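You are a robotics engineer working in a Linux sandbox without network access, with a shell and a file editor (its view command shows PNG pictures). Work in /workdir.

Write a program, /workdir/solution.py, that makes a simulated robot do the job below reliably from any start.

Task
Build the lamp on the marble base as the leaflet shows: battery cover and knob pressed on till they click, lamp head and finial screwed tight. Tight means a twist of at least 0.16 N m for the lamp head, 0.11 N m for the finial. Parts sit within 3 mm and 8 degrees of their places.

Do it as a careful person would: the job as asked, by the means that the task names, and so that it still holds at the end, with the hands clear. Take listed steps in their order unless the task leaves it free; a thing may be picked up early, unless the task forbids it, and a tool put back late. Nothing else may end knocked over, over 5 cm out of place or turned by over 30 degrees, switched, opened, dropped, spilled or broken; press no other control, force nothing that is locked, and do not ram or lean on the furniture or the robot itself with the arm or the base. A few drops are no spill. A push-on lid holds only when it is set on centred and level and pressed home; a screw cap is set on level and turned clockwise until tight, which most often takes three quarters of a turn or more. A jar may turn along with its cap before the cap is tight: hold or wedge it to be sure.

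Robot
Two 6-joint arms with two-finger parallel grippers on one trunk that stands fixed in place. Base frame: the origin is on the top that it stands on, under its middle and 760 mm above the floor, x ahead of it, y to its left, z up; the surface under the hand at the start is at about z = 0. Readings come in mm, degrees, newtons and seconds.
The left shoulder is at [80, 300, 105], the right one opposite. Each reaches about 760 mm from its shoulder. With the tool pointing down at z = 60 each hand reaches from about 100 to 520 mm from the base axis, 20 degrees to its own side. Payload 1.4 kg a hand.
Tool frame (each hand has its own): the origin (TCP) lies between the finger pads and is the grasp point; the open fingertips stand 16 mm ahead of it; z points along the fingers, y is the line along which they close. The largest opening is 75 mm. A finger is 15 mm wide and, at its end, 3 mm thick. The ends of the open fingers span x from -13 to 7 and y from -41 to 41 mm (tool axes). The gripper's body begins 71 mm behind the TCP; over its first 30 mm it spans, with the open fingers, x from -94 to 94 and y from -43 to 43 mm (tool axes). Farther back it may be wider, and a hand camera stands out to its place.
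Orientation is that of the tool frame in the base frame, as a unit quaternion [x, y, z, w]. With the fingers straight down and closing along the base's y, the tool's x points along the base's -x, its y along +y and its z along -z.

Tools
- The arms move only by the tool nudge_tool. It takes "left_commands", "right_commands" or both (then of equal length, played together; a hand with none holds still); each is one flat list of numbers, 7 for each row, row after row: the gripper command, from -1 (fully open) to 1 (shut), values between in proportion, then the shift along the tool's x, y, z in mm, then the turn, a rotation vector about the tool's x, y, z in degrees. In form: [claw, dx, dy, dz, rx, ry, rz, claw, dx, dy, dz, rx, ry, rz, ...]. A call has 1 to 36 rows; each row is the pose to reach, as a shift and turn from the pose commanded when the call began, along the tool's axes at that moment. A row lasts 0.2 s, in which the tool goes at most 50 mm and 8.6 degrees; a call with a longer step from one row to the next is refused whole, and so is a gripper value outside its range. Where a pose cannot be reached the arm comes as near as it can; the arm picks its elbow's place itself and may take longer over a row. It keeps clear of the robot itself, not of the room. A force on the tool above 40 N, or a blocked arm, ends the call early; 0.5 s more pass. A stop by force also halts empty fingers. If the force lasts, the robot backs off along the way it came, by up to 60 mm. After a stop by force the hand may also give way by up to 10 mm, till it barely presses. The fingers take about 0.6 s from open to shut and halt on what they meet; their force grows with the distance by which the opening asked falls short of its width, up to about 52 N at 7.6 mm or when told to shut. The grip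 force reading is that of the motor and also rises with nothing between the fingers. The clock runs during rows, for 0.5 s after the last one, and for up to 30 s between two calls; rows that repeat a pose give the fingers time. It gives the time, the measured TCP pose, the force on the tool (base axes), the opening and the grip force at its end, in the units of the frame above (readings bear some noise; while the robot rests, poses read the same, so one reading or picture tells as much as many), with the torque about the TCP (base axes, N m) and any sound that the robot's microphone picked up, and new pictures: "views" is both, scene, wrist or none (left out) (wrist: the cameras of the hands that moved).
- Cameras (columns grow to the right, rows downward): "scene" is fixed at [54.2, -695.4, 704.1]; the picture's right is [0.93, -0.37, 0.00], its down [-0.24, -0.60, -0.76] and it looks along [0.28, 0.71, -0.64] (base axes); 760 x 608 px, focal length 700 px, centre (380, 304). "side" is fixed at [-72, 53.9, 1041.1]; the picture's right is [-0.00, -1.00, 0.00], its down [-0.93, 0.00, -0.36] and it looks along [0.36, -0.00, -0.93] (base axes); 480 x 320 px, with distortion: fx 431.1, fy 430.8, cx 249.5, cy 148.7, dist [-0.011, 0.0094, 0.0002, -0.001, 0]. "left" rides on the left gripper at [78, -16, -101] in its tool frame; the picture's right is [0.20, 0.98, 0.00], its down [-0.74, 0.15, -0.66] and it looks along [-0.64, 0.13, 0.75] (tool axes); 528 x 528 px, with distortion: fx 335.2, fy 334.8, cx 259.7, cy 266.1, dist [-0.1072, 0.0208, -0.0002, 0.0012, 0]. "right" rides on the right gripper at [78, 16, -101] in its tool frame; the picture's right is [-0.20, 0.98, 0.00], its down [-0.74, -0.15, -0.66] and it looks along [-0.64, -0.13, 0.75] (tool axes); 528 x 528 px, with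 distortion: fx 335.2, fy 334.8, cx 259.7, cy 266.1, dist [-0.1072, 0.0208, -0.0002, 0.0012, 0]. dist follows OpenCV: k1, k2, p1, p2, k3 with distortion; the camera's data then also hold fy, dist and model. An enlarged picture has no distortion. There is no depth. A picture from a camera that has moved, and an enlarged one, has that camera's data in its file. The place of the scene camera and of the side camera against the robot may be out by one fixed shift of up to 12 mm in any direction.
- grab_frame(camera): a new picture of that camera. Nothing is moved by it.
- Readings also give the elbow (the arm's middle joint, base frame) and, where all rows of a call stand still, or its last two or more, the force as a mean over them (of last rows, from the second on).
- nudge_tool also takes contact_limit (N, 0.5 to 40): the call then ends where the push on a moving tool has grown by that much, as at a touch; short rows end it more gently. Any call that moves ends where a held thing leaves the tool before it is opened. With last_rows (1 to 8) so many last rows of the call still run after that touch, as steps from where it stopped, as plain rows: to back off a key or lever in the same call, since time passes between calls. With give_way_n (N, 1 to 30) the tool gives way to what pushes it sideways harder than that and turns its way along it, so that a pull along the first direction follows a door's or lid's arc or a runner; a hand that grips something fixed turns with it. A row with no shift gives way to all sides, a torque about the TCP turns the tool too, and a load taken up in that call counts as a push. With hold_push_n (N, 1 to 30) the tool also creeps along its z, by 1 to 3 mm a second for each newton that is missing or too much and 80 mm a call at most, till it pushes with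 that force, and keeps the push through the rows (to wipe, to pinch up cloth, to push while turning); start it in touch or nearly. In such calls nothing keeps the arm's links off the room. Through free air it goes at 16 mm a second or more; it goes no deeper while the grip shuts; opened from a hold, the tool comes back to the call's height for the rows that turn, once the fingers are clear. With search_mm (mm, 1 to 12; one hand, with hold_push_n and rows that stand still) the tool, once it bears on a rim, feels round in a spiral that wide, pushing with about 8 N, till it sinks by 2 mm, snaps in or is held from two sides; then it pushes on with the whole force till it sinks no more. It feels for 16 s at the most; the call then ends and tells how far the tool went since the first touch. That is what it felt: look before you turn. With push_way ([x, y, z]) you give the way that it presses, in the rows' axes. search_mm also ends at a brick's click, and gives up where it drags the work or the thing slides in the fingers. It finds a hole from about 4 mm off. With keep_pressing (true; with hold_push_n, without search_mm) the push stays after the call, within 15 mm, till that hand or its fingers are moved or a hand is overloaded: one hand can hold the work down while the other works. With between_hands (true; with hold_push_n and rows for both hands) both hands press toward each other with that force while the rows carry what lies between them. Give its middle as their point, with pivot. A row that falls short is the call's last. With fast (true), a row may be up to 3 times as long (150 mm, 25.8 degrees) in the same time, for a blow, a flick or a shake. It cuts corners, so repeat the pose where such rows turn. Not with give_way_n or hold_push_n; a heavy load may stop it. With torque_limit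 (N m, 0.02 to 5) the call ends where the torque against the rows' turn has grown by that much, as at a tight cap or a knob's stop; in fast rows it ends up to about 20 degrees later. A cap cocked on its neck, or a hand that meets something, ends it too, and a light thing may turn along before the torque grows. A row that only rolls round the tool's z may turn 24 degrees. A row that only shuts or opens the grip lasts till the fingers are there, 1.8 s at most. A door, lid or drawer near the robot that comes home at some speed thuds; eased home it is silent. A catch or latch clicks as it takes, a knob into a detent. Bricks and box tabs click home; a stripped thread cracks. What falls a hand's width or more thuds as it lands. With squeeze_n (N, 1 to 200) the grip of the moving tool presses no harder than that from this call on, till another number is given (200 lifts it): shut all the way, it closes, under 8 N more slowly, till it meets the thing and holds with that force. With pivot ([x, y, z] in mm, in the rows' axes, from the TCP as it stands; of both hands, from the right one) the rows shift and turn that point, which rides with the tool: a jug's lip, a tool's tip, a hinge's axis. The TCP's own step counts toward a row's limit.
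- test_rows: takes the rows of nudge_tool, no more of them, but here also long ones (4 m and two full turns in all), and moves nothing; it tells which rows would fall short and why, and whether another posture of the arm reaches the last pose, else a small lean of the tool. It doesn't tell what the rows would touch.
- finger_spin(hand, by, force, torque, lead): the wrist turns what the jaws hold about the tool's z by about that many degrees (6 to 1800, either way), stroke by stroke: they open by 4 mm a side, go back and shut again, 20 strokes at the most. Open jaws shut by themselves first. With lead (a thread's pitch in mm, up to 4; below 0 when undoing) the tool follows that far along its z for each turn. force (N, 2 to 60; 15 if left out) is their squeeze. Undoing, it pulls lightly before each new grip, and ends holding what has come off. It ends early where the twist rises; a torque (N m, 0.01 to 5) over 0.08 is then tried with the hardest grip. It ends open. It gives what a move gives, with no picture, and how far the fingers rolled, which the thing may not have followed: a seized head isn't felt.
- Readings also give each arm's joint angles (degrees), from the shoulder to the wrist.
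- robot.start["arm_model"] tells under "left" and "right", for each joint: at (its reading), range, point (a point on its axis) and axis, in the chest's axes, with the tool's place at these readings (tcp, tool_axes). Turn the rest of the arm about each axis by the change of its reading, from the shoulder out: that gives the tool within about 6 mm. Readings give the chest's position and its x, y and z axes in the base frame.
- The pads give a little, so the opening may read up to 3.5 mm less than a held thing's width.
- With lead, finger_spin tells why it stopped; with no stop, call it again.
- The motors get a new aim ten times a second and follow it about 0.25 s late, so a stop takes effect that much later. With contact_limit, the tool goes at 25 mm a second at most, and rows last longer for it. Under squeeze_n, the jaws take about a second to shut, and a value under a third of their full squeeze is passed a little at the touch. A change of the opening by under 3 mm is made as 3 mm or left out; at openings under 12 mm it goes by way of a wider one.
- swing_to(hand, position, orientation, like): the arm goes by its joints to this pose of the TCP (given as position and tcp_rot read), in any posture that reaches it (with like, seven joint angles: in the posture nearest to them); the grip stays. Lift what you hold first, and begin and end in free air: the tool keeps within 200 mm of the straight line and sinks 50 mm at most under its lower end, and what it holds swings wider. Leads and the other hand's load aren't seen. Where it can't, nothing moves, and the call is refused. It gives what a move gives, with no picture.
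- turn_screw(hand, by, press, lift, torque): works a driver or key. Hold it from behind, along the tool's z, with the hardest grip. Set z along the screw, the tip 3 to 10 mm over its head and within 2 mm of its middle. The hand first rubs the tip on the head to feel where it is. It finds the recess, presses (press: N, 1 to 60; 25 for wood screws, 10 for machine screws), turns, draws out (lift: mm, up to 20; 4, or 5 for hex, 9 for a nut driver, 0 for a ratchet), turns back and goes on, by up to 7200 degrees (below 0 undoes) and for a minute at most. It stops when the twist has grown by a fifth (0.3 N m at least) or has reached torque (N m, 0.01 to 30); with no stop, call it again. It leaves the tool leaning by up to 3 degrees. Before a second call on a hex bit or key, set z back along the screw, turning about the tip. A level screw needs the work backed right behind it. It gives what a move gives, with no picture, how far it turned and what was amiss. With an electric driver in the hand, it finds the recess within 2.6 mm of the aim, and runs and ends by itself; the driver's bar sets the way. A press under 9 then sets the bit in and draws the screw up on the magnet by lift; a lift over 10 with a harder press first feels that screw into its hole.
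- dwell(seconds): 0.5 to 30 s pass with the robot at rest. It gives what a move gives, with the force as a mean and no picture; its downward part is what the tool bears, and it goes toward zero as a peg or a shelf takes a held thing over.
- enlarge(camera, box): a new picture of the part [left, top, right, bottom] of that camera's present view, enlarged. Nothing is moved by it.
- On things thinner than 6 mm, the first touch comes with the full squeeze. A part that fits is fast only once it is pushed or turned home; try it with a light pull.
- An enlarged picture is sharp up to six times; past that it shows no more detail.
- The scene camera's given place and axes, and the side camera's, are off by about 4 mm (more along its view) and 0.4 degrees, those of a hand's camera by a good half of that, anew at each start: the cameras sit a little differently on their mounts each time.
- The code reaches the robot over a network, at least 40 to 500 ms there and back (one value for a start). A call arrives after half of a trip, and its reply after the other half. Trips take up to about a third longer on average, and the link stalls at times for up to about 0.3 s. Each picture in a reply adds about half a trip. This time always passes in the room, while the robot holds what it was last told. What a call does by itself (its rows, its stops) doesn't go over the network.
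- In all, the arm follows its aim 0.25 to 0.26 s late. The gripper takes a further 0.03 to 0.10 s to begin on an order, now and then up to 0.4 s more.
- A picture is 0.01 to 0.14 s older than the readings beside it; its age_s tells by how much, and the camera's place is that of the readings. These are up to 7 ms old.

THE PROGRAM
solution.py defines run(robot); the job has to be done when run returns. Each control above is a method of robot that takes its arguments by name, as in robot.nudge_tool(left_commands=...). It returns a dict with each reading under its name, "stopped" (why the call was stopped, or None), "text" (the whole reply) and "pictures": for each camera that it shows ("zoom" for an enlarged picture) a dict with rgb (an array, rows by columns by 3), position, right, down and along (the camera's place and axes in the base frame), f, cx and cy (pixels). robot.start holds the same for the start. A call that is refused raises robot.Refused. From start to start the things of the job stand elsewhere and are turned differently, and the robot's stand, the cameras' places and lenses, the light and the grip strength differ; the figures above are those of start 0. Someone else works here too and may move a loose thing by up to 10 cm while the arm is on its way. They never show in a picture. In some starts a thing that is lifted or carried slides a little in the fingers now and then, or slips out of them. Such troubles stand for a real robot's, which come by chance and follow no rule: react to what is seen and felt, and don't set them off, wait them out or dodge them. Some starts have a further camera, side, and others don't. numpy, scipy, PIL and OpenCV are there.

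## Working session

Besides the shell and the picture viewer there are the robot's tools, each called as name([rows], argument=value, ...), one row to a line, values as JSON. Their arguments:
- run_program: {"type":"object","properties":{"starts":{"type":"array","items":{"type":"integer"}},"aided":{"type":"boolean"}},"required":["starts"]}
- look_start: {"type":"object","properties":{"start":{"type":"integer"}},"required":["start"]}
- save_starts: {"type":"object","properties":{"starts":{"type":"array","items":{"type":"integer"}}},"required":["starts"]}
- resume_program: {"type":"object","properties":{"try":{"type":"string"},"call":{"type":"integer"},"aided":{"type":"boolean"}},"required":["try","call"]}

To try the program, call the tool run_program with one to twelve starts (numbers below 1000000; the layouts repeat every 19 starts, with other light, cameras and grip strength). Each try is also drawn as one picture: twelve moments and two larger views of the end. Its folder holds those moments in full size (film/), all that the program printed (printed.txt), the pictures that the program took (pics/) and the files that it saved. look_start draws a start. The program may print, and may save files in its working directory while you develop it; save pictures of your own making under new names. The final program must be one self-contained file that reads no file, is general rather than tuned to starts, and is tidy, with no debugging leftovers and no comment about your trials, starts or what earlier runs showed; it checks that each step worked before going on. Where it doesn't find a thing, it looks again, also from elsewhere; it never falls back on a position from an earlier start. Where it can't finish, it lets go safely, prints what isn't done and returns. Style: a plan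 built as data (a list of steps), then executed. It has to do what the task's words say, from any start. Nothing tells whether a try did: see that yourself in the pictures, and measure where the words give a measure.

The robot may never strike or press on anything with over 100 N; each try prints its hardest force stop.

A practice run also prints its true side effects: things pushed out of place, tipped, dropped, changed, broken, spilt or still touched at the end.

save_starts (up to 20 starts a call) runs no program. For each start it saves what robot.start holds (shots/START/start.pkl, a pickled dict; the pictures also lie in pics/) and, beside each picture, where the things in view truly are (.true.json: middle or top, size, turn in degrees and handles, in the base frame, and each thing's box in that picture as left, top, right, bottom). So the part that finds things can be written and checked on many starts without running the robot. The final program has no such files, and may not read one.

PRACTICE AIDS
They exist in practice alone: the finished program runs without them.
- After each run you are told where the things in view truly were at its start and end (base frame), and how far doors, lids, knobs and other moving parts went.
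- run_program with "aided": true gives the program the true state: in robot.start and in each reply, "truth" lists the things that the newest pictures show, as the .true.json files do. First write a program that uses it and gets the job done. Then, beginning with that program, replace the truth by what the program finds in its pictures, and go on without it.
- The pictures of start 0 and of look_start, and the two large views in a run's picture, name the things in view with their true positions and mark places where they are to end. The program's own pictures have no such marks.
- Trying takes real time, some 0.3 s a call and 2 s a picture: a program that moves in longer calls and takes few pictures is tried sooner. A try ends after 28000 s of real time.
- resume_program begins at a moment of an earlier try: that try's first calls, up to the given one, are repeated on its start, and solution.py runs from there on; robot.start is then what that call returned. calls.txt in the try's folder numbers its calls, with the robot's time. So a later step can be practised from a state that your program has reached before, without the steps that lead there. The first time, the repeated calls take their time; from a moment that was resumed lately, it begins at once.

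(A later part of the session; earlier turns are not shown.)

```bash
cd /workdir/dev; cat src/80_lamp.py
```

```text
# ---------------------------------------------------------------- building the lamp

STATIONS = [(-140, 0), (-165, 30), (-165, -30), (-110, 50), (-110, -50), (-200, 0)]
APPROACH, GAP = 18.0, 5.0
EASY = -25.0
ATTEMPTS, ENTRIES = 6, 4
PITCH, FIRST_TURN, PROOF_TURN, MOST_STROKES = 1.25, 35.0, 30.0, 70
# Twists in N m: the noise of a reading, what tells a seated part from a running one, and what would turn the base.
TWIST_NOISE, SEATED_TWIST, MOST_TWIST = 0.04, 0.08, 0.45


@dataclass
class Step:
    """A part, its seat in the frame of the base, and how it gets there."""
    name: str
    seat: tuple
    guide: str          # the thing that it goes onto or into
    gates: tuple        # the heights of its foot at which it has to be lined up with the guide
    finish: str = "rest"
    mouth: float = 0.0  # the height, over its foot, of the hole that the guide enters
    tight: float = 0.0  # the twist, in N m, that a screwed part must bear
    squeeze: float = 0.0    # the grip, in N, under which the fingers slip on it at a twist safely over that

    @property
    def travel(self):
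        return self.gates[-1] - self.seat[2]

    def is_entered(self, height):
        """Whether the part, with its foot at this height, is on its guide; a thread lets it hardly sink at first."""
        return height < self.gates[-1] - {"rest": min(4.5, 0.44 * self.travel), "screw": -1.3}.get(self.finish, 1.5)


class Builder:
    def __init__(self, rig, survey):
        self.rig, self.survey, self.things, self.hands = rig, survey, rig.things, Hands(rig)
        self.built, self.eyes = ["base"], []

    def seat(self, step, yaw=0.0, height=None):
        return self.things["base"][1] @ standing([*step.seat[:2], step.seat[2] if height is None else height], yaw)

    def best_way(self, step, frame, known):
        """The worth of the best way to take a part from a pose straight to its seat, the hold, and its turn there."""
        def worth(hold, yaw):
            gate = self.seat(step, yaw, step.gates[-1])
            key = hold.arm.side, *(gate @ hold.grip)[:3].round(2).ravel()
            if key not in known:
                heights = step.gates[0] - step.gates[-1] + APPROACH, -8
                known[key] = self.hands.worth(step.name, hold, gate, heights, EASE)
            return known[key]

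        def whole(hold, yaw):
            twist = 0.5 * worth(hold, yaw - 45) if step.finish == "screw" else 0
            return hold.worth + worth(hold, yaw) + twist, hold, yaw

        yaws = np.arange(0, 360, PARTS[step.name].period or 15)
        ways = itertools.starmap(whole, itertools.product(self.hands.holds(step.name, frame), yaws))
        return max(ways, key=lambda way: way[0], default=(-np.inf, None, 0))

    def best_relay(self, step, known):
        """The worth of the best way by a free place on the table, the hold, and the poses to let go and to rest in."""
        part, frame = PARTS[step.name], self.things[step.name][1]
        holds, lying = self.hands.holds(step.name, frame), lean_of(frame) > 40
        lean = np.degrees(np.arctan2(frame[2, 1], frame[2, 2]))
        rests = (90, -90) if abs(lean) > 135 else (0,)
        manners = [(rest, rest + np.copysign(short, rest or lean)) for rest in rests for short in (12, 24, 33)] + [(lean, lean)]
        best = -np.inf, None, None, None
        for place in floor_under(self.things, apply(self.things["base"][1], np.c_[STATIONS, np.zeros(len(STATIONS))])):
            @functools.cache
            def onward(yaw, lean):
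                there = part.resting(place, yaw, lean)
                handiness = len(self.hands.holds(step.name, there)) - 90 - abs(lean) / 3 if lean else -np.inf
                return max(self.best_way(step, there, known)[0], handiness)

            for (rest, release), yaw in itertools.product(manners if lying else [(0, 0)], range(0, 360, 30 if lying or part.period else 360)):
                settled = part.resting(place, yaw, rest)
                if clearance([(part.solid, settled)], [thing for name, thing in self.things.items() if name != step.name]) < 12:
                    continue
                for hold in sorted(holds, key=lambda hold: -hold.worth)[:16 if lying else 4]:
                    for spin in range(0, 360, 360 if lying or part.period else 30):
                        let_go = part.resting(place, yaw + spin, release)
                        worth = hold.worth + self.hands.worth(step.name, hold, let_go) - ((release - rest) / 12) ** 2
                        if worth / 2 > best[0] and (worth := worth / 2 + onward(yaw, rest)) > best[0]:
                            best = worth, hold, let_go, settled
            if best[0] > EASY - 5:
                break
        return best

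    def fetch(self, step):
        """Takes a part so that it can go to its seat, if need be after setting it down elsewhere first."""
        known = {}
        for relays in range(3):
            worth, hold, yaw = self.best_way(step, self.things[step.name][1], known)
            relay = self.best_relay(step, known) if worth < (-np.inf, EASY)[relays == 0] or worth == -np.inf else (-np.inf,)
            log('  way', worth, hold and (hold.arm.side, round(180 - lean_of(hold.grip)), round(hold.worth, 1)), 'relay', relay[0])  # DEV
            if max(worth, relay[0]) == -np.inf:
                break
            hold = relay[1] if relay[0] > worth else hold
            self.hands.take(step.name, hold)
            if relay[0] <= worth:
                return hold, yaw
            self.hands.set_down(step.name, *relay[1:])
        raise Trouble(f"no grip takes the {step.name} to its seat")

    def lamp(self):
        return [self.things[name] for name in self.built]

    def watch(self, arm, step, goal):
        """Chooses two postures, this arm's own if it will do, from which the part and its guide show from two sides."""
        watcher, solid, lamp = arm.partner, PARTS[step.name].solid, self.lamp()
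        guide, mouth = self.things[step.guide], apply(goal, step.mouth * UP)

        def shows(view):
            shown = (Outline(view, solid, goal, lamp),
                     Outline(view, *guide, lamp + [(solid, goal)],
                             lambda points: np.linalg.norm(apply(guide[1], points) - mouth, axis=1) < 45))
            return np.sqrt(np.prod([edges.lengths @ edges.normals[:, 0] ** 2 for edges in shown]))

        def merit(view):
            across = abs(np.cross(unit((mouth - first.eye) * [1, 1, 0]), unit((mouth - view.eye) * [1, 1, 0]))[2])
            return across * shows(view) * (0.02 + view.inside(view.project(mouth), 70))

        first, self.eyes = self.rig.foresee(arm, arm.q), [(arm, None)]
        for _ in range(2 if step.mouth else 1):
            self.eyes.append((watcher, self.rig.vantage(watcher, mouth, merit, *((90, (-125, 125)) if step.mouth else ()))))
            first = self.rig.foresee(*self.eyes[-1])
            log('    watch', self.eyes[-1][1], first.eye - mouth, 'shows', shows(first))  # DEV

    def sight(self, step, frame, spreads, axes=np.eye(3)):
        """A part's pose against the lamp, near where it is thought to be, and how well the pictures show it and the lamp."""
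        solid, lamp, views = PARTS[step.name].solid, self.lamp(), []
        low, high = min(0, step.gates[-1] - frame[2, 3]) + step.mouth - 42, solid.height + 5
        self.eyes.reverse()
        for arm, q in self.eyes:
            if q is not None:
                self.rig.go(arm, q)
            views.append(self.rig.look_closely(arm, apply(frame, (low + high) / 2 * UP), max(135, high - low, 2.2 * solid.radius)))

        def related(span):
            own = list(map(copy.copy, views))
            seen = relate(own, solid, frame, spreads, lamp, apply(frame, step.mouth * UP), span, axes)
            return (seen, own, [PARTS[step.name].shown([view], seen, 0.4, lamp) for view in own],
                    max(support(own, *thing, 0.5, lamp + [(solid, seen)]) for thing in lamp))

        seen, views, sure, lamp_seen = max(map(related, (2.5, 8.5)), key=lambda each: np.mean(each[2]) + each[3])
        log('    sight', (seen - frame)[:3, 3], turn_of(seen @ inverse(frame)), 'support', np.round(sure, 2), 'off', (inverse(self.seat(step, 0, 0)) @ seen)[:3, 3], 'lean', round(lean_of(seen), 1), [v.number for v in views]); [show(view, [(solid, seen), *self.lamp()]) for view in views]  # DEV
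        log('    lamp seen', round(lamp_seen, 2))  # DEV
        return seen, max(sure), lamp_seen

    def measure(self, arm, step):
        """Measures the held part against the lamp."""
        solid, held = arm.load
        seen, sure, lamp_seen = self.sight(step, arm.tool() @ held, [2, 2, 2, 1, 3, 1], arm.tool()[:3, :3])
        if lamp_seen < BARELY_SEEN and self.survey.has_base_moved():
            raise Moved("base")
        if sure < BARELY_SEEN:
            raise Trouble(f"the {step.name} is not in the fingers as it should be")
        arm.load = solid, inverse(arm.tool()) @ seen
        return seen

    def aim(self, step, yaw, height):
        """The part's pose at a height on the axis of its guide."""
        goal, guide = self.seat(step, yaw, height), self.things[step.guide][1]
        if step.guide != "base":
            goal[:2, 3] = (guide[:3, 3] + (height - guide[2, 3]) * guide[:3, 2])[:2]
        return goal

    def bring(self, arm, step, goal, sideways=0.45, height=1.6, tries=8):
        """Settles the held part on a pose."""
        held, heading = arm.load[1], 0.8 if PARTS[step.name].period == 180 else 3.0
        return arm.settle(goal @ inverse(held), apply(held, step.mouth * UP), (sideways, height, 1.3, heading), tries)

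    def present(self, arm, step, yaw):
        """Carries the held part to a little over its guide, with the other hand watching."""
        self.rig.reach(arm, self.aim(step, yaw, step.gates[0] + APPROACH) @ inverse(arm.load[1]))
        if step.mouth:
            arm.glide(self.aim(step, yaw, step.gates[-1] + APPROACH) @ inverse(arm.load[1]), 15)
        self.watch(arm, step, self.aim(step, yaw, step.gates[-1] + GAP))
        self.measure(arm, step)
        for gate in step.gates[1:-1]:
            arm.glide(self.aim(step, yaw, gate + GAP) @ inverse(arm.load[1]), 15)
            for height in (gate + GAP, gate - GAP):
                self.bring(arm, step, self.aim(step, yaw, height), 1.0, 2.5, 3)
        arm.glide(self.aim(step, yaw, step.gates[-1] + GAP) @ inverse(arm.load[1]), 15)

    def enter(self, arm, step, yaw):
        """Lines the held part up with its guide and eases it a little way on; tells whether it has gone on straight."""
        gate, over = (self.aim(step, yaw, step.gates[-1] + gap) for gap in (0, GAP))
        arm.sounds = arm.partner.sounds = ""
        for _ in range(3):
            self.bring(arm, step, over)
            if np.linalg.norm(apply(inverse(over) @ self.measure(arm, step), step.mouth * UP)[:2]) < 1.0:
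                break
        self.bring(arm, step, over)
        for depth in (-2, 0.5, 3, 5.5, 8.5)[:5 if step.travel > 15 else 4]:
            self.bring(arm, step, shifted(gate, -depth * UP), 0.7, 1.5, 4 if depth < 1 else 2)
        seen = self.measure(arm, step)
        if step.finish in ("push", "click") and not self.is_on(step, seen) and np.linalg.norm((seen - gate)[:2, 3]) < 1.3:
            self.push(arm, shifted(gate, -3 * UP), 8)
            seen = self.measure(arm, step)
        return self.is_on(step, seen) and (lean_of(seen) < 3.8 or "snap" in arm.sounds)

    def lower(self, arm, step, yaw):
        """Lowers the part till it is seated or the palm comes near the rod, and gives how far it stays short of that."""
        goal = self.aim(step, yaw, step.seat[2]) @ inverse(arm.load[1])
        while clearance([(PALM, goal), (CAMERA, goal)], self.things.values()) < 4 and goal[2, 3] < arm.tool()[2, 3]:
            goal = shifted(goal, 2 * UP)
        arm.glide(goal, 12, free=False)
        log('    lowered', (inverse(self.seat(step)) @ arm.tool() @ arm.load[1])[:3, 3], 'wanted', (inverse(self.seat(step)) @ goal @ arm.load[1])[:3, 3])  # DEV
        return (arm.tool() - goal)[2, 3]

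    def push(self, arm, goal, force):
        """Pushes the held part down toward a pose, for a moment, with so many N."""
        if (q := arm.chain.solve(goal @ inverse(arm.load[1]), arm.q)) is not None:
            arm.send([q + arm.pushing(q, -share * force * UP) for share in (0.3, 0.6, 0.85, 1, 1, 1, 0.6, 0.2, 0)])

    def press(self, arm, step, yaw):
        """Pushes the held part down, harder and harder, till it clicks or, if it has no catch, till it is seated."""
        arm.set_opening(0, squeeze_n=45)
        for force in (14, 24, 34, 42):
            self.push(arm, self.aim(step, yaw, step.seat[2]), force)
            log('    press', force, arm.sounds)  # DEV
            if step.finish == "click" and "snap" in arm.sounds + arm.partner.sounds:
                return
            if step.finish == "push" and self.height(step, self.measure(arm, step)) < 0.6 + force / 25:
                return
        raise Trouble(f"the {step.name} does not go home")

    def height(self, step, frame):
        """How far a part is over its seat."""
        return (frame - self.seat(step))[2, 3]

    def best_sweep(self, step):
        """The hold with which a hand can circle farthest round a part on the lamp, at its start, and how far."""
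        part, frame, sweeps = PARTS[step.name], self.things[step.name][1], []
        for arm, tilt in itertools.product(self.rig.arms.values(), part.tilts):
            facing, run = heading_of(apply(inverse(frame), arm.chain.points[0])) + 180, 0
            for heading in facing + np.arange(-70, 71, 5):
                hold = Hold(arm, part.grip(heading, tilt), part.width)
                run = run + 5 if self.hands.worth(step.name, hold, frame, (2, -8)) > -12 else 0
                sweeps.append((run - 15, hold))
        sweep, hold = max(sweeps, key=lambda each: each[0])
        if sweep < 25:
            raise Trouble(f"no hand has room to turn the {step.name}")
        hold.grip = standing((0, 0, 0), -5) @ hold.grip
        return hold, sweep

    def is_fast(self, arm):
        """Tries with a light pull whether the held part is fixed."""
        before = arm.tool()
        arm.glide(shifted(before, 4.5 * UP), 10, free=False)
        log('    PULL', (arm.tool() - before)[:3, 3])  # DEV
        return (arm.tool() - before)[2, 3] < 2.8

    def twist(self, arm, pivot, angle, limit):
        """Circles clockwise round a pivot, and gives the twist read at the end, or infinity if it passed the limit."""
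        try:
            arm.circle(arm.tool(), pivot, -angle, push=0.7, free=False, torque_limit=limit)
        except Stopped as stop:
            if "torque" not in str(stop):
                raise
            return np.inf
        return arm.reply[f"{arm.side}_torque"][2]

    def idle_twist(self, arm, pivot, angle):
        """The twist that friction in the joints shows after a stroke with open fingers."""
        readings = [self.twist(arm, pivot, angle, 5)]
        readings += [self.rig.robot.dwell(seconds=0.5)[f"{arm.side}_torque"][2] for _ in range(4)]
        return np.mean(readings)

    def screw(self, step):
        """Turns a part that is started on its thread, stroke by stroke, till it has twice borne more than it must.

        Long strokes end at the first resistance; short ones, in which the fingers may slip, then tighten the part."""
        hold, sweep = self.best_sweep(step)
        arm, tool, pivot = hold.arm, self.things[step.name][1] @ hold.grip, self.things[step.name][1][:3, 3]
        last, hold.grip = (standing((0, 0, 0), -angle) @ hold.grip for angle in (sweep, sweep / 2))
        self.hands.straddle(step.name, hold, tool, turned(tool, -sweep * UP, pivot))
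        frame = self.things[step.name][1]
        pivot, floor = frame[:3, 3], frame[2, 3] - max(self.height(step, frame), 0)
        idle = self.idle_twist(arm, pivot, sweep / 2)
        squeeze, resists, proofs = step.squeeze, False, 0
        log('    screw', arm.side, sweep, pivot - self.seat(step)[:3, 3], 'idle', round(idle, 3))  # DEV
        for _ in range(MOST_STROKES):
            angle = min(sweep, PROOF_TURN) if resists else sweep
            tool = standing(pivot, heading_of(frame[:3, 0]) + angle) @ last
            back = turn_of(tool @ inverse(arm.tool()))[2]
            arm.circle(turned(tool, -back * UP, pivot), pivot, back)
            arm.settle(tool, PAD, (1.5, 1.5, 1.5, 4), 3)
            self.hands.close(step.name, hold, squeeze)
            before = arm.tool()
            felt = self.twist(arm, pivot, angle, MOST_TWIST if resists else step.tight + SEATED_TWIST) - idle
            change = arm.tool() @ inverse(before)
            log('    STROKE', _, angle, round(squeeze), 'felt', round(felt, 2), 'turned', turn_of(change), 'drift', apply(change, pivot) - pivot, 'F', arm.reply[arm.side + '_wrist_force'], arm.reply[arm.side + '_grip_force'], arm.opening, arm.sounds)  # DEV
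            arm.set_opening(hold.width + PLAY)
            if turn_of(change)[2] < -40:
                drift = (apply(change, pivot) - pivot)[:2]
                pivot[:2] += np.clip(0.5 * np.linalg.solve(np.eye(2) - change[:2, :2], drift), -1, 1)
            pivot[2] = max(floor, pivot[2] + PITCH * turn_of(change)[2] / 360)
            if resists and felt > step.tight + TWIST_NOISE:
                proofs += 1
            elif resists and felt > SEATED_TWIST:
                squeeze = min(1.12 * squeeze, 48)
            resists = felt > SEATED_TWIST
            if proofs == 2:
                self.hands.back_off(arm)
                return
        raise Trouble(f"the {step.name} does not get tight")

    def is_near(self, step, frame):
        return np.linalg.norm((frame - self.seat(step))[:2, 3]) < 15

    def is_on(self, step, frame):
        """Whether a part at this pose is on its guide."""
        x, y, z = apply(inverse(self.seat(step, 0, 0)), frame[:3, 3])
        return np.hypot(x, y) < 8 and step.is_entered(z)

    def find_on_lamp(self, step, frame):
        """Looks for a part on its guide, first from where the hands are and then from better places."""
        part, seat = PARTS[step.name], self.seat(step, heading_of((inverse(self.seat(step)) @ frame)[:3, 0]))
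        for anew, guess in ((False, seat), (True, seat), (True, frame)):
            if anew:
                for arm in self.rig.arms.values():
                    self.rig.go(arm, self.rig.vantage(arm, apply(guess, part.solid.middle), lambda view: Outline(
                        view, part.solid, guess, self.lamp()).lengths.sum(), stay=False))
            self.eyes = [(arm, None) for arm in self.rig.arms.values()]
            with contextlib.suppress(Trouble):
                seen, sure, _ = self.sight(step, guess, [1, 1, 3, 1.5, 1.5, 5 * (part.period > 0)])
                if sure > WELL_SEEN and self.is_on(step, seen):
                    self.things[step.name] = part.solid, seen
                    return True
        return False

    def check(self, step):
        """Makes sure that a part is on its seat."""
        if not self.find_on_lamp(step, self.things[step.name][1]):
            raise Trouble(f"the {step.name} is not on the lamp")
        miss = inverse(self.seat(step)) @ self.things[step.name][1]
        log('    CHECK', step.name, miss[:3, 3], round(lean_of(miss), 1))  # DEV
        if np.linalg.norm(miss[:3, 3]) > 2.8 or lean_of(miss) > 6:
            raise Trouble(f"the {step.name} is {np.linalg.norm(miss[:3, 3]):.1f} mm off its seat")

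    def attempt(self, step):
        """Brings a part from where it is, which may be part of the way onto its guide, to its seat."""
        if step.name not in self.things:
            raise Trouble(f"the {step.name} is not in sight")
        frame = self.things[step.name][1]
        if not self.is_on(step, frame):
            hold, yaw = self.fetch(step)
            self.present(hold.arm, step, yaw)
            for _ in range(ENTRIES):
                if self.enter(hold.arm, step, yaw) and self.seat_held(hold, step, yaw):
                    break
                log('    AGAIN')  # DEV
                hold.arm.glide(self.aim(step, yaw, step.gates[-1] + GAP + 2) @ inverse(hold.arm.load[1]), 12, free=False)
            else:
                raise Trouble(f"the {step.name} does not go on")
        elif step.finish != "screw":
            hold = max(self.hands.holds(step.name, frame), key=lambda hold: hold.worth, default=None)
            if hold is None:
                raise Trouble(f"no grip reaches the {step.name} on the lamp")
            self.hands.grasp(step.name, hold)
            self.watch(hold.arm, step, frame)
            if not self.seat_held(hold, step, heading_of((inverse(self.seat(step)) @ frame)[:3, 0])):
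                raise Trouble(f"the {step.name} is stuck")
        if step.finish == "screw":
            self.screw(step)
        self.check(step)

    def seat_held(self, hold, step, yaw):
        """Seats a held part that is on its guide, or starts it on its thread, and lets go; tells whether it could."""
        arm = hold.arm
        if step.finish == "screw":
            frame = arm.tool() @ arm.load[1]
            self.rig.go(arm.partner, arm.partner.rest)
            arm.circle(arm.tool(), frame[:3, 3], -FIRST_TURN, push=1.5, free=False)
            if not self.is_fast(arm):
                return False
            frame = self.aim(step, yaw, step.gates[-1] - 0.5)
        else:
            short = self.lower(arm, step, yaw)
            if step.finish != "rest":
                self.press(arm, step, yaw)
            elif short > 6:
                return False
            frame = arm.tool() @ arm.load[1]
        self.hands.let_go(step.name, hold, frame)
        return True

    def free_hands(self, step):
        """Leaves a held part on its guide or puts it back, and draws both hands clear of things."""
        if hold := self.hands.hold:
            hold.arm.set_opening(0)
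            frame = hold.arm.tool() @ hold.arm.load[1]
            if hold.arm.opening < 3 or self.is_on(step, frame) and (step.finish != "screw" or self.is_fast(hold.arm)):
                self.hands.let_go(step.name, hold, frame)
            else:
                if self.is_near(step, frame):
                    hold.arm.glide(shifted(hold.arm.tool(), max(step.gates[0] + APPROACH - frame[2, 3], 5) * UP), 15)
                self.hands.set_down(step.name, hold, hold.origin, hold.origin)
        for arm in self.rig.arms.values():
            if self.rig.gap(arm, arm.q) < 8:
                arm.set_opening(max(arm.asked_opening, arm.opening + EASE * (arm.asked_opening == 0)))
                self.hands.back_off(arm)

    def recover(self, step, trouble):
        """Frees the hands and finds again what has moved, and the part, on the lamp or on the table."""
        self.free_hands(step)
        if isinstance(trouble, Moved):
            if trouble.names != ["base"]:
                self.survey.seek(trouble.names)
                return
            move = self.survey.seek_base()
            self.things.update({name: (solid, move @ frame) for name, (solid, frame) in zip(self.built, self.lamp())})
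        frame = self.things[step.name][1] if step.name in self.things else self.survey.last_seen.get(step.name)
        if frame is None or not (self.is_near(step, frame) and self.find_on_lamp(step, frame)):
            self.survey.seek([step.name])

    def do(self, step):
        setback = None
        for _ in range(ATTEMPTS):
            try:
                if setback:
                    self.recover(step, setback)
                self.attempt(step)
                self.built.append(step.name)
                return
            except Trouble as trouble:
                print(f"{step.name}: {trouble}")
                setback = trouble
                log('TROUBLE', trouble, traceback.format_exc().splitlines()[-5:-1:2])  # DEV
        with contextlib.suppress(Trouble):
            self.free_hands(step)
        raise Trouble(f"the {step.name} could not be fitted")


STUD_TOP = 244.0
PLAN = [
    Step("battery pack", (*WELL, 20), "base", (SLAB_TOP,), "push"),
    Step("dimmer knob", (*STEM, 32), "base", (40.5,), "click"),
    Step("battery cover", (*WELL, 32), "base", (42,), "click"),
    Step("column foot", (0, 0, 32), "base", (ROD_TOP,)),
    Step("clear block", (0, 0, 44), "base", (ROD_TOP,)),
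    Step("first ring", (0, 0, 70), "base", (ROD_TOP,)),
    Step("amber block", (0, 0, 80), "base", (ROD_TOP,)),
    Step("second ring", (0, 0, 104), "base", (ROD_TOP,)),
    Step("green block", (0, 0, 114), "base", (ROD_TOP,)),
    Step("third ring", (0, 0, 134), "base", (ROD_TOP,)),
    Step("red bead", (0, 0, 144), "base", (ROD_TOP,)),
    Step("lamp head", (0, 0, 162), "base", (ROD_TOP,), "screw", tight=0.16, squeeze=20),
    Step("diffuser tube", (0, 0, 178), "lamp head", (STUD_TOP, 223, 183)),
    Step("lampshade", (0, 0, 150.5), "lamp head", (STUD_TOP, 171.5), mouth=73),
    Step("finial", (0, 0, 237.3), "lamp head", (STUD_TOP,), "screw", tight=0.11, squeeze=26),
]


def run(robot):
    robot = Spy(robot, robot.start, 0); pickle.dump(robot.start, open('start.pkl', 'wb'))  # DEV
    rig = Rig(robot)
    builder = Builder(rig, Survey(rig))
    try:
        builder.survey.run()
        for step in PLAN:
            builder.layout = -1; snapshot(builder, PLAN.index(step)); log('STEP', step.name)  # DEV
            builder.do(step)
        print("The lamp is built.")
    except Trouble as trouble:
        log(traceback.format_exc())  # DEV
        print(f"Giving up: {trouble}. Not fitted: {', '.join(step.name for step in PLAN if step.name not in builder.built)}.")
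    try:
        rig.rest()
    except Trouble as trouble:
        print(f"The hands stay where they are: {trouble}.")
```

```bash
cd /workdir/dev; cat src/52_parts.py; cat src/35_fit.py; cat p_.py; cat t82.py
```

```text
# ---------------------------------------------------------------- the parts

ALL_ROUND = range(0, 360, 15)
FLATS = np.arange(22.5, 360, 45)
STEEP = (40, 36, 43, 32, 28)
GENTLE = (15, 22, 8, 30, 38, 0, 45)
SQUARE = (0, 90, 180, 270)
OVER_RIM = 7.5
ANY_TILT = (-22, -14, -6, 1, 8, 20, 34, 43)

# Colours, as the middle and the spread of the three tones.
BRASS = (2.9, 0.57, -0.12), (0.3, 0.1, 0.05)
AMBER = (2.85, 0.58, 0.0), (0.2, 0.1, 0.04)
GREEN = (2.77, 0.0, -0.23), (0.2, 0.12, 0.08)
RED = (2.78, 0.58, 0.27), (0.2, 0.15, 0.07)
RUST = (2.78, 0.55, 0.14), (0.2, 0.15, 0.06)
BLUE = (2.8, -0.38, 0.02), (0.25, 0.15, 0.06)
WHITE = (3.15, 0.08, 0.0), (0.13, 0.1, 0.04)
CLEAR = (3.08, 0.05, 0.0), (0.16, 0.15, 0.04)
BLACK = (2.58, 0.03, 0.0), (0.13, 0.08, 0.04)


@dataclass(eq=False)
class Part:
    """A part's shape, upright on its own origin, and how it is held."""
    solid: Solid
    colour: tuple
    period: float               # the turn about its axis after which it is the same again; 0 if it is round
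    width: float                # between the fingers
    tips: float                 # the height of the fingertips over its foot
    tilts: tuple                # of the grips, the best one first
    headings: object = ALL_ROUND    # of the grips, in its own frame
    leans: tuple = (0,)         # the turns about its x at which it comes to rest
    falls: tuple = ()           # further ones, after a fall
    weight: float = 0.4         # in N
    squeeze: float = 26.0       # the grip, in N, that it is carried with
    faintness: float = 1.0      # how much less than other parts it stands out in pictures
    marks: Solid = None         # what tells how it is turned, where its outline does not
    face: np.ndarray = None     # points on the one side of a box that is not plain

    def shoulder(self):
        """The height at which the wall that the fingers hold ends."""
        corners = self.solid.corners
        return corners[np.hypot(*corners.T[:2]) > self.width / 2 - 0.3, 2].max()

    def shown(self, views, frame, grain, others=()):
        """How well the pictures show the part at a pose."""
        return self.faintness * support(views, self.solid, frame, grain, others)

    def grip(self, heading, tilt, tips=None):
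        """The tool's pose in the part's frame."""
        axes = hand_axes(heading, tilt)
        return pose(((tips or self.tips) - ((TIP_CORNERS - PAD) @ axes[2]).min()) * UP, axes) @ pose(-PAD)

    def grips(self, frame, raised=False, awkward=False):
        """For the part in this pose, each way to grip it: the tool's pose in its frame, its width there, and a cost.

        Awkward grips have any tilt, and take a box near its end."""
        if lean_of(frame) < 40:
            tips = np.clip(OVER_RIM * raised, self.tips, self.shoulder - (1.2 if awkward else 3.5))
            for (rank, tilt), heading in itertools.product(enumerate(ANY_TILT[::-1] if awkward else self.tilts), self.headings):
                length, width = np.ptp(self.solid.corners @ turn(heading * UP), axis=0)[:2]
                short, width = (awkward * (length / 4 + 1), width) if self.headings is SQUARE else (0, self.width)
                grip = shifted(self.grip(heading, tilt, tips), -short * way(heading))
                yield grip, width, rank + (width - self.width) / 6
            return
        corners, belly = apply(frame, self.solid.corners), apply(frame, [0, 0, min(self.solid.height / 2, self.tips + 7)])
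        for flip, tilt in itertools.product(SQUARE if self.headings is SQUARE else (0, 180), ANY_TILT):
            axes = hand_axes(heading_of(frame[:3, 0]) + 90 + flip, tilt)
            lift = max(0, corners[:, 2].min() + max(1.5, OVER_RIM * raised) - belly[2] - ((TIP_CORNERS - PAD) @ axes[2]).min())
            yield inverse(frame) @ pose(belly + lift * UP, axes) @ pose(-PAD), np.ptp(corners @ axes[:, 1]), 0

    def resting(self, place, yaw, lean=0):
        """Its pose when it rests with its lower body over a place on a level top."""
        axes = turn([0, 0, yaw]) @ turn([lean, 0, 0])
        return pose(place - 8 * axes[:, 2] * [1, 1, 0] - (self.solid.corners @ axes[2]).min() * UP, axes)


def drilled(profile, hole, sides=48):
    rims = [(circle(hole, profile[-1][1], sides), UP), (circle(hole, 0, sides), -UP)]
    return Solid([lathe(profile, sides)], rims, 1)


def chamfered(radius, height, chamfer, hole, sides=48):
    return drilled([(radius - chamfer, 0), (radius, chamfer), (radius, height - chamfer), (radius - chamfer, height)],
                   hole, sides)


def block(radius, height, colour, faintness):
    return Part(chamfered(radius, height, 5, 5, 8), colour, 45, 2 * radius * np.cos(np.pi / 8), 3, STEEP, FLATS,
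                faintness=faintness)


def patch(length, width, z):
    return np.array([[x, y, z] for x in range(-length, length + 1) for y in range(-width, width + 1)])


RING = Part(chamfered(12, 10, 1, 5), BRASS, 0, 24, 1.5, STEEP, falls=(90,))
SPOKES = Solid([box(42, 3, 75, 76.5, (35, 0)) @ turn([0, 0, yaw]) for yaw in (0, 120, 240)])
PARTS = {
    "battery pack": Part(Solid([box(52, 20, 0, 22)], (), 1), BLUE, 180, 20, 14.8, GENTLE, SQUARE, (0, 90),
                         face=patch(15, 4, 22)),
    "dimmer knob": Part(Solid([lathe([(12, 0), (12, 15.5), (10.5, 17)])], [(circle(3.4, 0), -UP)], 1),
                        BLACK, 0, 24, 4, GENTLE, falls=(90, 180), faintness=1.25),
    "battery cover": Part(Solid([box(61, 29, 0, 16)], (), 1), BRASS, 180, 29, 4, GENTLE, SQUARE, falls=(90,),
                          face=patch(26, 11, 0)),
    "column foot": Part(drilled([(22, 0), (22, 8), (17, 10), (11, 11.4), (5, 12)], 4.8), BRASS, 0, 44, 1.5, STEEP,
                        weight=1.0),
    "clear block": block(26, 26, CLEAR, 1.6),
    "amber block": block(23, 24, AMBER, 1.1),
    "green block": block(19, 20, GREEN, 1.25),
    "first ring": RING, "second ring": RING, "third ring": RING,
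    "red bead": Part(chamfered(16, 18, 5, 4.8), RED, 0, 32, 2.5, STEEP, falls=(90,)),
    "lamp head": Part(Solid([lathe([(19, 0), (20, 1), (20, 15.2)]), lathe([(13.6, 15.2), (13.6, 21.2)]),
                             lathe([(10.2, 21.2), (10.2, 61)]), lathe([(2.8, 61), (2.8, 81.2), (2, 82)], 24)],
                            [(circle(4.8, 0), -UP)], 1), BRASS, 0, 40, 1.5, (42, 38), leans=(102, 0), weight=1.3,
                      faintness=1.15),
    "diffuser tube": Part(drilled([(19, 0), (19, 42)], 15.2), WHITE, 0, 38, 10, (50, 46, 54, 42), falls=(90,),
                          squeeze=18),
    "lampshade": Part(Solid([lathe([(75, 0), (60, 78)], 64), lathe([(11.8, 72.8), (11.8, 86.6)])],
                            [(circle(3.6, 86.6), UP), (circle(58, 78, 64), UP)], window=(57, 78)),
                      RUST, 120, 24, 79, (62, 58, 66), weight=0.8, marks=SPOKES),
    "finial": Part(Solid([lathe([(7.9, 0), (7.9, 2.5)]), lathe([(7.9, 2), (11.85, 5.4), (11.85, 16.1), (8.1, 21.5), (0.5, 23.8)])],
                         [(circle(4, 0), -UP)], 1), BRASS, 0, 23.4, 5.5, (47, 44, 50, 40), falls=(55, 90, 124, 163, 180),
                   faintness=1.1),
}


# ---------------------------------------------------------------- fitting

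FAINT_EDGE, CLEAR_EDGE, RUN = 0.012, 0.04, 6.0


def refine(misses, spreads, scales, values=None, worth=1.0):
    """The values that make the misses small. Their spreads hold them near zero; misses over a scale count less."""
    spreads = np.asarray(spreads, float)
    values = np.zeros(len(spreads)) if values is None else values
    for scale in scales:
        now = misses(values)
        slope = np.array([misses(values + step) - now for step in np.diag(spreads) * 1e-4]).T * 1e4
        weights = worth / (scale ** 2 + now ** 2)
        firmness = slope.T @ (weights[:, None] * slope) + np.eye(len(spreads))
        values = values - spreads * np.linalg.solve(firmness, slope.T @ (weights * now) + values / spreads)
    misses(values)
    return values


class Outline:
    """The edges that a placed solid should show in a view, and what the picture has beside them."""

    def __init__(self, view, solid, frame, others=(), chosen=None):
        points, runs = solid.outline(apply(inverse(frame), view.eye))
        kept = view.sees(apply(frame, points), others, own=solid)
        if chosen is not None:
            kept &= chosen(points)
        self.view, self.frame, self.points = view, frame, points[kept]
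        self.pixels = view.project(apply(frame, self.points))
        runs = view.project(apply(frame, self.points + runs[kept])) - self.pixels
        self.normals = unit(runs)[:, ::-1] * [1, -1]
        self.pixel_size = np.linalg.norm(apply(frame, self.points) - view.eye, axis=1) / view.focal[0]
        self.lengths = np.linalg.norm(runs, axis=1) * self.pixel_size
        self.steps = self.heights = self.clarity = self.found = self.strength = None

    def __len__(self):
        return len(self.points)

    def scan(self, reach, blur):
        """Measures how clear an edge there is at each distance, up to so many mm, beside the expected ones."""
        size = np.median(self.pixel_size)
        blur = max(blur / size, 0.8)
        aside = round(3.3 * np.hypot(blur, 1) / blur)
        count = max(int(np.ceil(reach / size / (0.6 * blur))), aside)
        self.steps = np.arange(-count, count + 1) * 0.6 * blur
        trails = self.pixels[:, None] + self.steps[:, None] * self.normals[:, None]
        across, down = self.view.slopes(trails, blur)
        through = across * self.normals[:, None, :1] + down * self.normals[:, None, 1:]
        apart = (self.pixels[:, None] - self.pixels) * size
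        sideways = (apart * self.normals).sum(2)
        near = np.exp(-(apart ** 2).sum(2) / RUN ** 2 - sideways ** 2 + 10 * (self.normals @ self.normals.T - 1))
        near = near * self.lengths + 1e-9
        near /= near.sum(1, keepdims=True)
        through = np.tensordot(near, through, 1)
        self.heights = np.linalg.norm(through, axis=2)
        padded = np.pad(through, ((0, 0), (aside, aside), (0, 0)), "edge")
        shading = (padded[:, 2 * aside:] + padded[:, :-2 * aside]) / 2
        crisp = np.clip(((through - shading) * through).sum(2) / 0.6, 0, self.heights ** 2)
        clutter = near @ (across ** 2 + down ** 2).sum(2)
        self.clarity = crisp / (clutter + FAINT_EDGE ** 2) * self.heights / (self.heights + CLEAR_EDGE)
        return self

    def seek(self, reach):
        """Takes the best edge near each expected one."""
        self.scan(reach, reach / 5)
        before, here, after = self.heights[:, :-2], self.heights[:, 1:-1], self.heights[:, 2:]
        clarity = self.clarity[:, 1:-1] * (here >= before) * (here > after)
        best = np.arange(len(self)), (clarity * np.exp(-(self.steps[1:-1] / self.steps[-1]) ** 2)).argmax(1)
        part = (before - after)[best] / np.minimum(2 * (before - 2 * here + after)[best], -1e-9)
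        self.found = self.steps[1:-1][best[1]] + np.clip(part, -0.5, 0.5) * (self.steps[1] - self.steps[0])
        self.strength = clarity[best] * self.lengths
        return self

    def offsets(self, frame):
        return ((self.view.project(apply(frame, self.points)) - self.pixels) * self.normals).sum(1)

    def misses(self, frame):
        """How far, in mm, the solid's edges lie from those found."""
        return (self.offsets(frame) - self.found) * self.pixel_size

    def votes(self, changes):
        """The length of clear edge that agrees with each of these changes of the pose."""
        slope = np.array([self.offsets(moved(self.frame, step)) for step in np.eye(6)])
        places = np.rint((changes @ slope - self.steps[0]) / (self.steps[1] - self.steps[0])).astype(int)
        clarity = np.pad(self.clarity, ((0, 0), (1, 1)))
        return clarity[np.arange(len(self)), np.clip(places + 1, 0, len(self.steps) + 1)] @ self.lengths


def outlines(views, solid, frame, others=(), chosen=None):
    found = [Outline(view, solid, frame, others, chosen) for view in views]
    return [outline for outline in found if len(outline) > 5]


def moved(frame, values):
    """The pose, shifted by the first three values and turned by the last three about its own origin."""
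    return pose(frame[:3, 3] + values[:3], turn(values[3:]) @ frame[:3, :3])


def best_change(shown, spans, grain, size, axes):
    """The change of pose within the spans along the axes, on a grid as fine as the grain, that suits the outlines best."""
    levers = np.r_[1, 1, 1, np.full(3, np.radians(size))]
    counts = np.ceil(np.array(spans) * levers / grain).astype(int)
    grid = np.array(list(itertools.product(*[range(-n, n + 1) for n in counts])))
    changes = (grid * grain / levers) @ np.kron(np.eye(2), axes.T)
    votes = sum(edges.scan(np.linalg.norm(counts) * grain, grain).votes(changes) for edges in shown) + 1e-6
    return changes[np.argmax(votes * (1 - 0.1 * (grid ** 2).sum(1) / (counts @ counts)))]


def search(views, solid, frame, spans, grain, others=(), axes=np.eye(3)):
    return moved(frame, best_change(outlines(views, solid, frame, others), spans, grain, solid.size, axes))


def fit(views, solid, guess, spreads, reaches, others=(), start=None, axes=np.eye(3)):
    """The pose that fits the edges in the pictures best, as far from the guess as the spreads along the axes allow."""
    start = guess if start is None else start
    spreads, along = np.maximum(spreads, 1e-3), np.kron(np.eye(2), axes)
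    values = np.r_[(start - guess)[:3, 3], turn_of(start @ inverse(guess))] @ along
    for reach in reaches:
        found = [each.seek(reach) for each in outlines(views, solid, moved(guess, along @ values), others)]
        if not found:
            raise Trouble("a thing is not in the picture")
        values = refine(lambda values: np.concatenate([each.misses(moved(guess, along @ values)) for each in found]),
                        spreads, [reach, reach / 3, reach / 5], values, 0.1 * np.concatenate([each.strength for each in found]))
    return moved(guess, along @ values)


def relate(views, solid, guess, spreads, known, focus, span, axes=np.eye(3)):
    """The pose of a solid against known ones, above all near the focus; they set each view's camera right on the way."""
    cameras, along, starts = [view.pose for view in views], np.kron(np.eye(2), axes), []
    for view in views:
        for things, reach in ((known + [(solid, guess)], 9), (known, 6)):
            if shown := [edges for thing in things for edges in outlines([view], *thing, known + [(solid, guess)])]:
                change = best_change(shown, [reach, reach, 0, 0, 0, 0], reach / 15, 1, view.pose[:3, :3])
                view.pose = shifted(view.pose, -change[:3])
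        starts.append(search([view], solid, guess, [span, span, 0, 0, 0, 0], 0.5, known, view.pose[:3, :3]))
    values = np.concatenate([np.zeros(6)] + [np.r_[view.eye - camera[:3, 3], 0, 0, 0] for view, camera in zip(views, cameras)])
    spreads = np.r_[np.maximum(spreads, 1e-3), np.tile([1.5, 1.5, 1.5, 0.3, 0.3, 0.3], len(views))]
    for reach in (1.2, 0.9, 0.6):
        own = [edges.seek(reach) for view, start in zip(views, starts) for edges in outlines([view], solid, start, known)]
        rest = [edges.seek(reach) for thing in known for edges in outlines(views, *thing, known + [(solid, starts[0])])]

        def misses(values):
            for view, camera, error in zip(views, cameras, values[6:].reshape(-1, 6)):
                view.pose = shifted(turned(camera, error[3:], focus), error[:3])
            frame = moved(guess, along @ values[:6])
            return np.concatenate([edges.misses(frame) for edges in own] + [edges.misses(edges.frame) for edges in rest])

        if not own:
            raise Trouble("a thing is not in the picture")
        nearness = [np.exp(-np.linalg.norm(apply(edges.frame, edges.points) - focus, axis=1) / 50) for edges in rest]
        worth = np.concatenate([edges.strength for edges in own] + [edges.strength * near for edges, near in zip(rest, nearness)])
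        values = refine(misses, spreads, [10 * reach], values, 50 * worth)
        values = refine(misses, spreads, [reach, reach / 3, reach / 4], values, 0.1 * worth)
        starts = [moved(guess, along @ values[:6])] * len(views)
    log('    cameras', *values[6:].reshape(-1, 6)[:, :3], [round(sum(e.strength.sum() for e in rest if e.view is v) / (1 + sum(e.lengths.sum() for e in rest if e.view is v)), 2) for v in views])  # DEV
    return starts[0]


def support(views, solid, frame, grain, others=()):
    """The share of the solid's outline that the pictures show as clear edges."""
    shown = outlines(views, solid, frame, others)
    agreeing = sum(edges.scan(grain, grain).votes(np.zeros((1, 6)))[0] for edges in shown)
    return agreeing / (sum(edges.lengths.sum() for edges in shown) + 10)
from ed import sub
sub('58','''def peaks(plan''','''def way_up(view, part, frame, others):
    """Of the poses in which a part can rest about where it was found, the one that a close view shows best."""
    solid, middle = part.solid, apply(frame, part.solid.middle)
    frames = [frame, turned(frame, 180 * frame[:3, 0], middle)]
    for lean in part.leans + part.falls:
        for yaw in range(0, 360, 20 if lean % 180 else 360):
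            rest = part.resting(lowest([(solid, frame)]) * UP, yaw, lean)
            frames.append(shifted(rest, (middle - apply(rest, solid.middle)) * [1, 1, 0]))
    starts = [search([view], solid, each, [5, 5, 0, 0, 0, 0], 0.7, others, view.pose[:3, :3]) for each in frames]
    frames = [fit([view], solid, each, [2, 2, 1.5, 4, 4, 5], [1.5, 1, 0.6], others, start) for each, start in zip(frames, starts)]
    log('  ways up', sorted([(round(float(part.shown([view], each, 0.4, others)), 2), round(lean_of(each))) for each in frames])[::-1][:12])  # DEV
    return max(frames, key=lambda each: part.shown([view], each, 0.4, others) + 0.04 * (lean_of(each) < 8))


def peaks(plan''')
sub('60',('''            names = Finder(things, views).find(names + self.forget''','''    def run(self)'''),'''            sought += self.forget(strayed(things, views))
            if not Finder(things, views).find([name for name in sought if name not in things], SURELY_SEEN, fallen=True):
                break
        else:
            Finder(things, views).find([name for name in sought if name not in things], WELL_SEEN, fallen=True)
            self.forget(names)
        for name in sought:
            if name in things and 180 in PARTS[name].falls:
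                self.examine(name)

''')
from svl import *
import re
VERB.append(1)
b,at=replay('028_176')
for k in(244,271):
    v=at(k);t=time.time();F=way_up(v,PARTS['finial'],b.things['finial'][1],[]);print(k,lean_of(F),time.time()-t)
for r in(158,161,162,165,166,170,175,187):
    b,at=replay(f'028_{r}');t=open(f'../runs/028_start{r}/log.txt').read()
    for n in('finial','dimmer knob'):
        v=at(int(re.findall(r'picture (\d+) \w+\n    locate '+n,t)[0]));print(r,n[:6],end='');F=way_up(v,PARTS[n],b.things[n][1],hiders(b.things,n))
```

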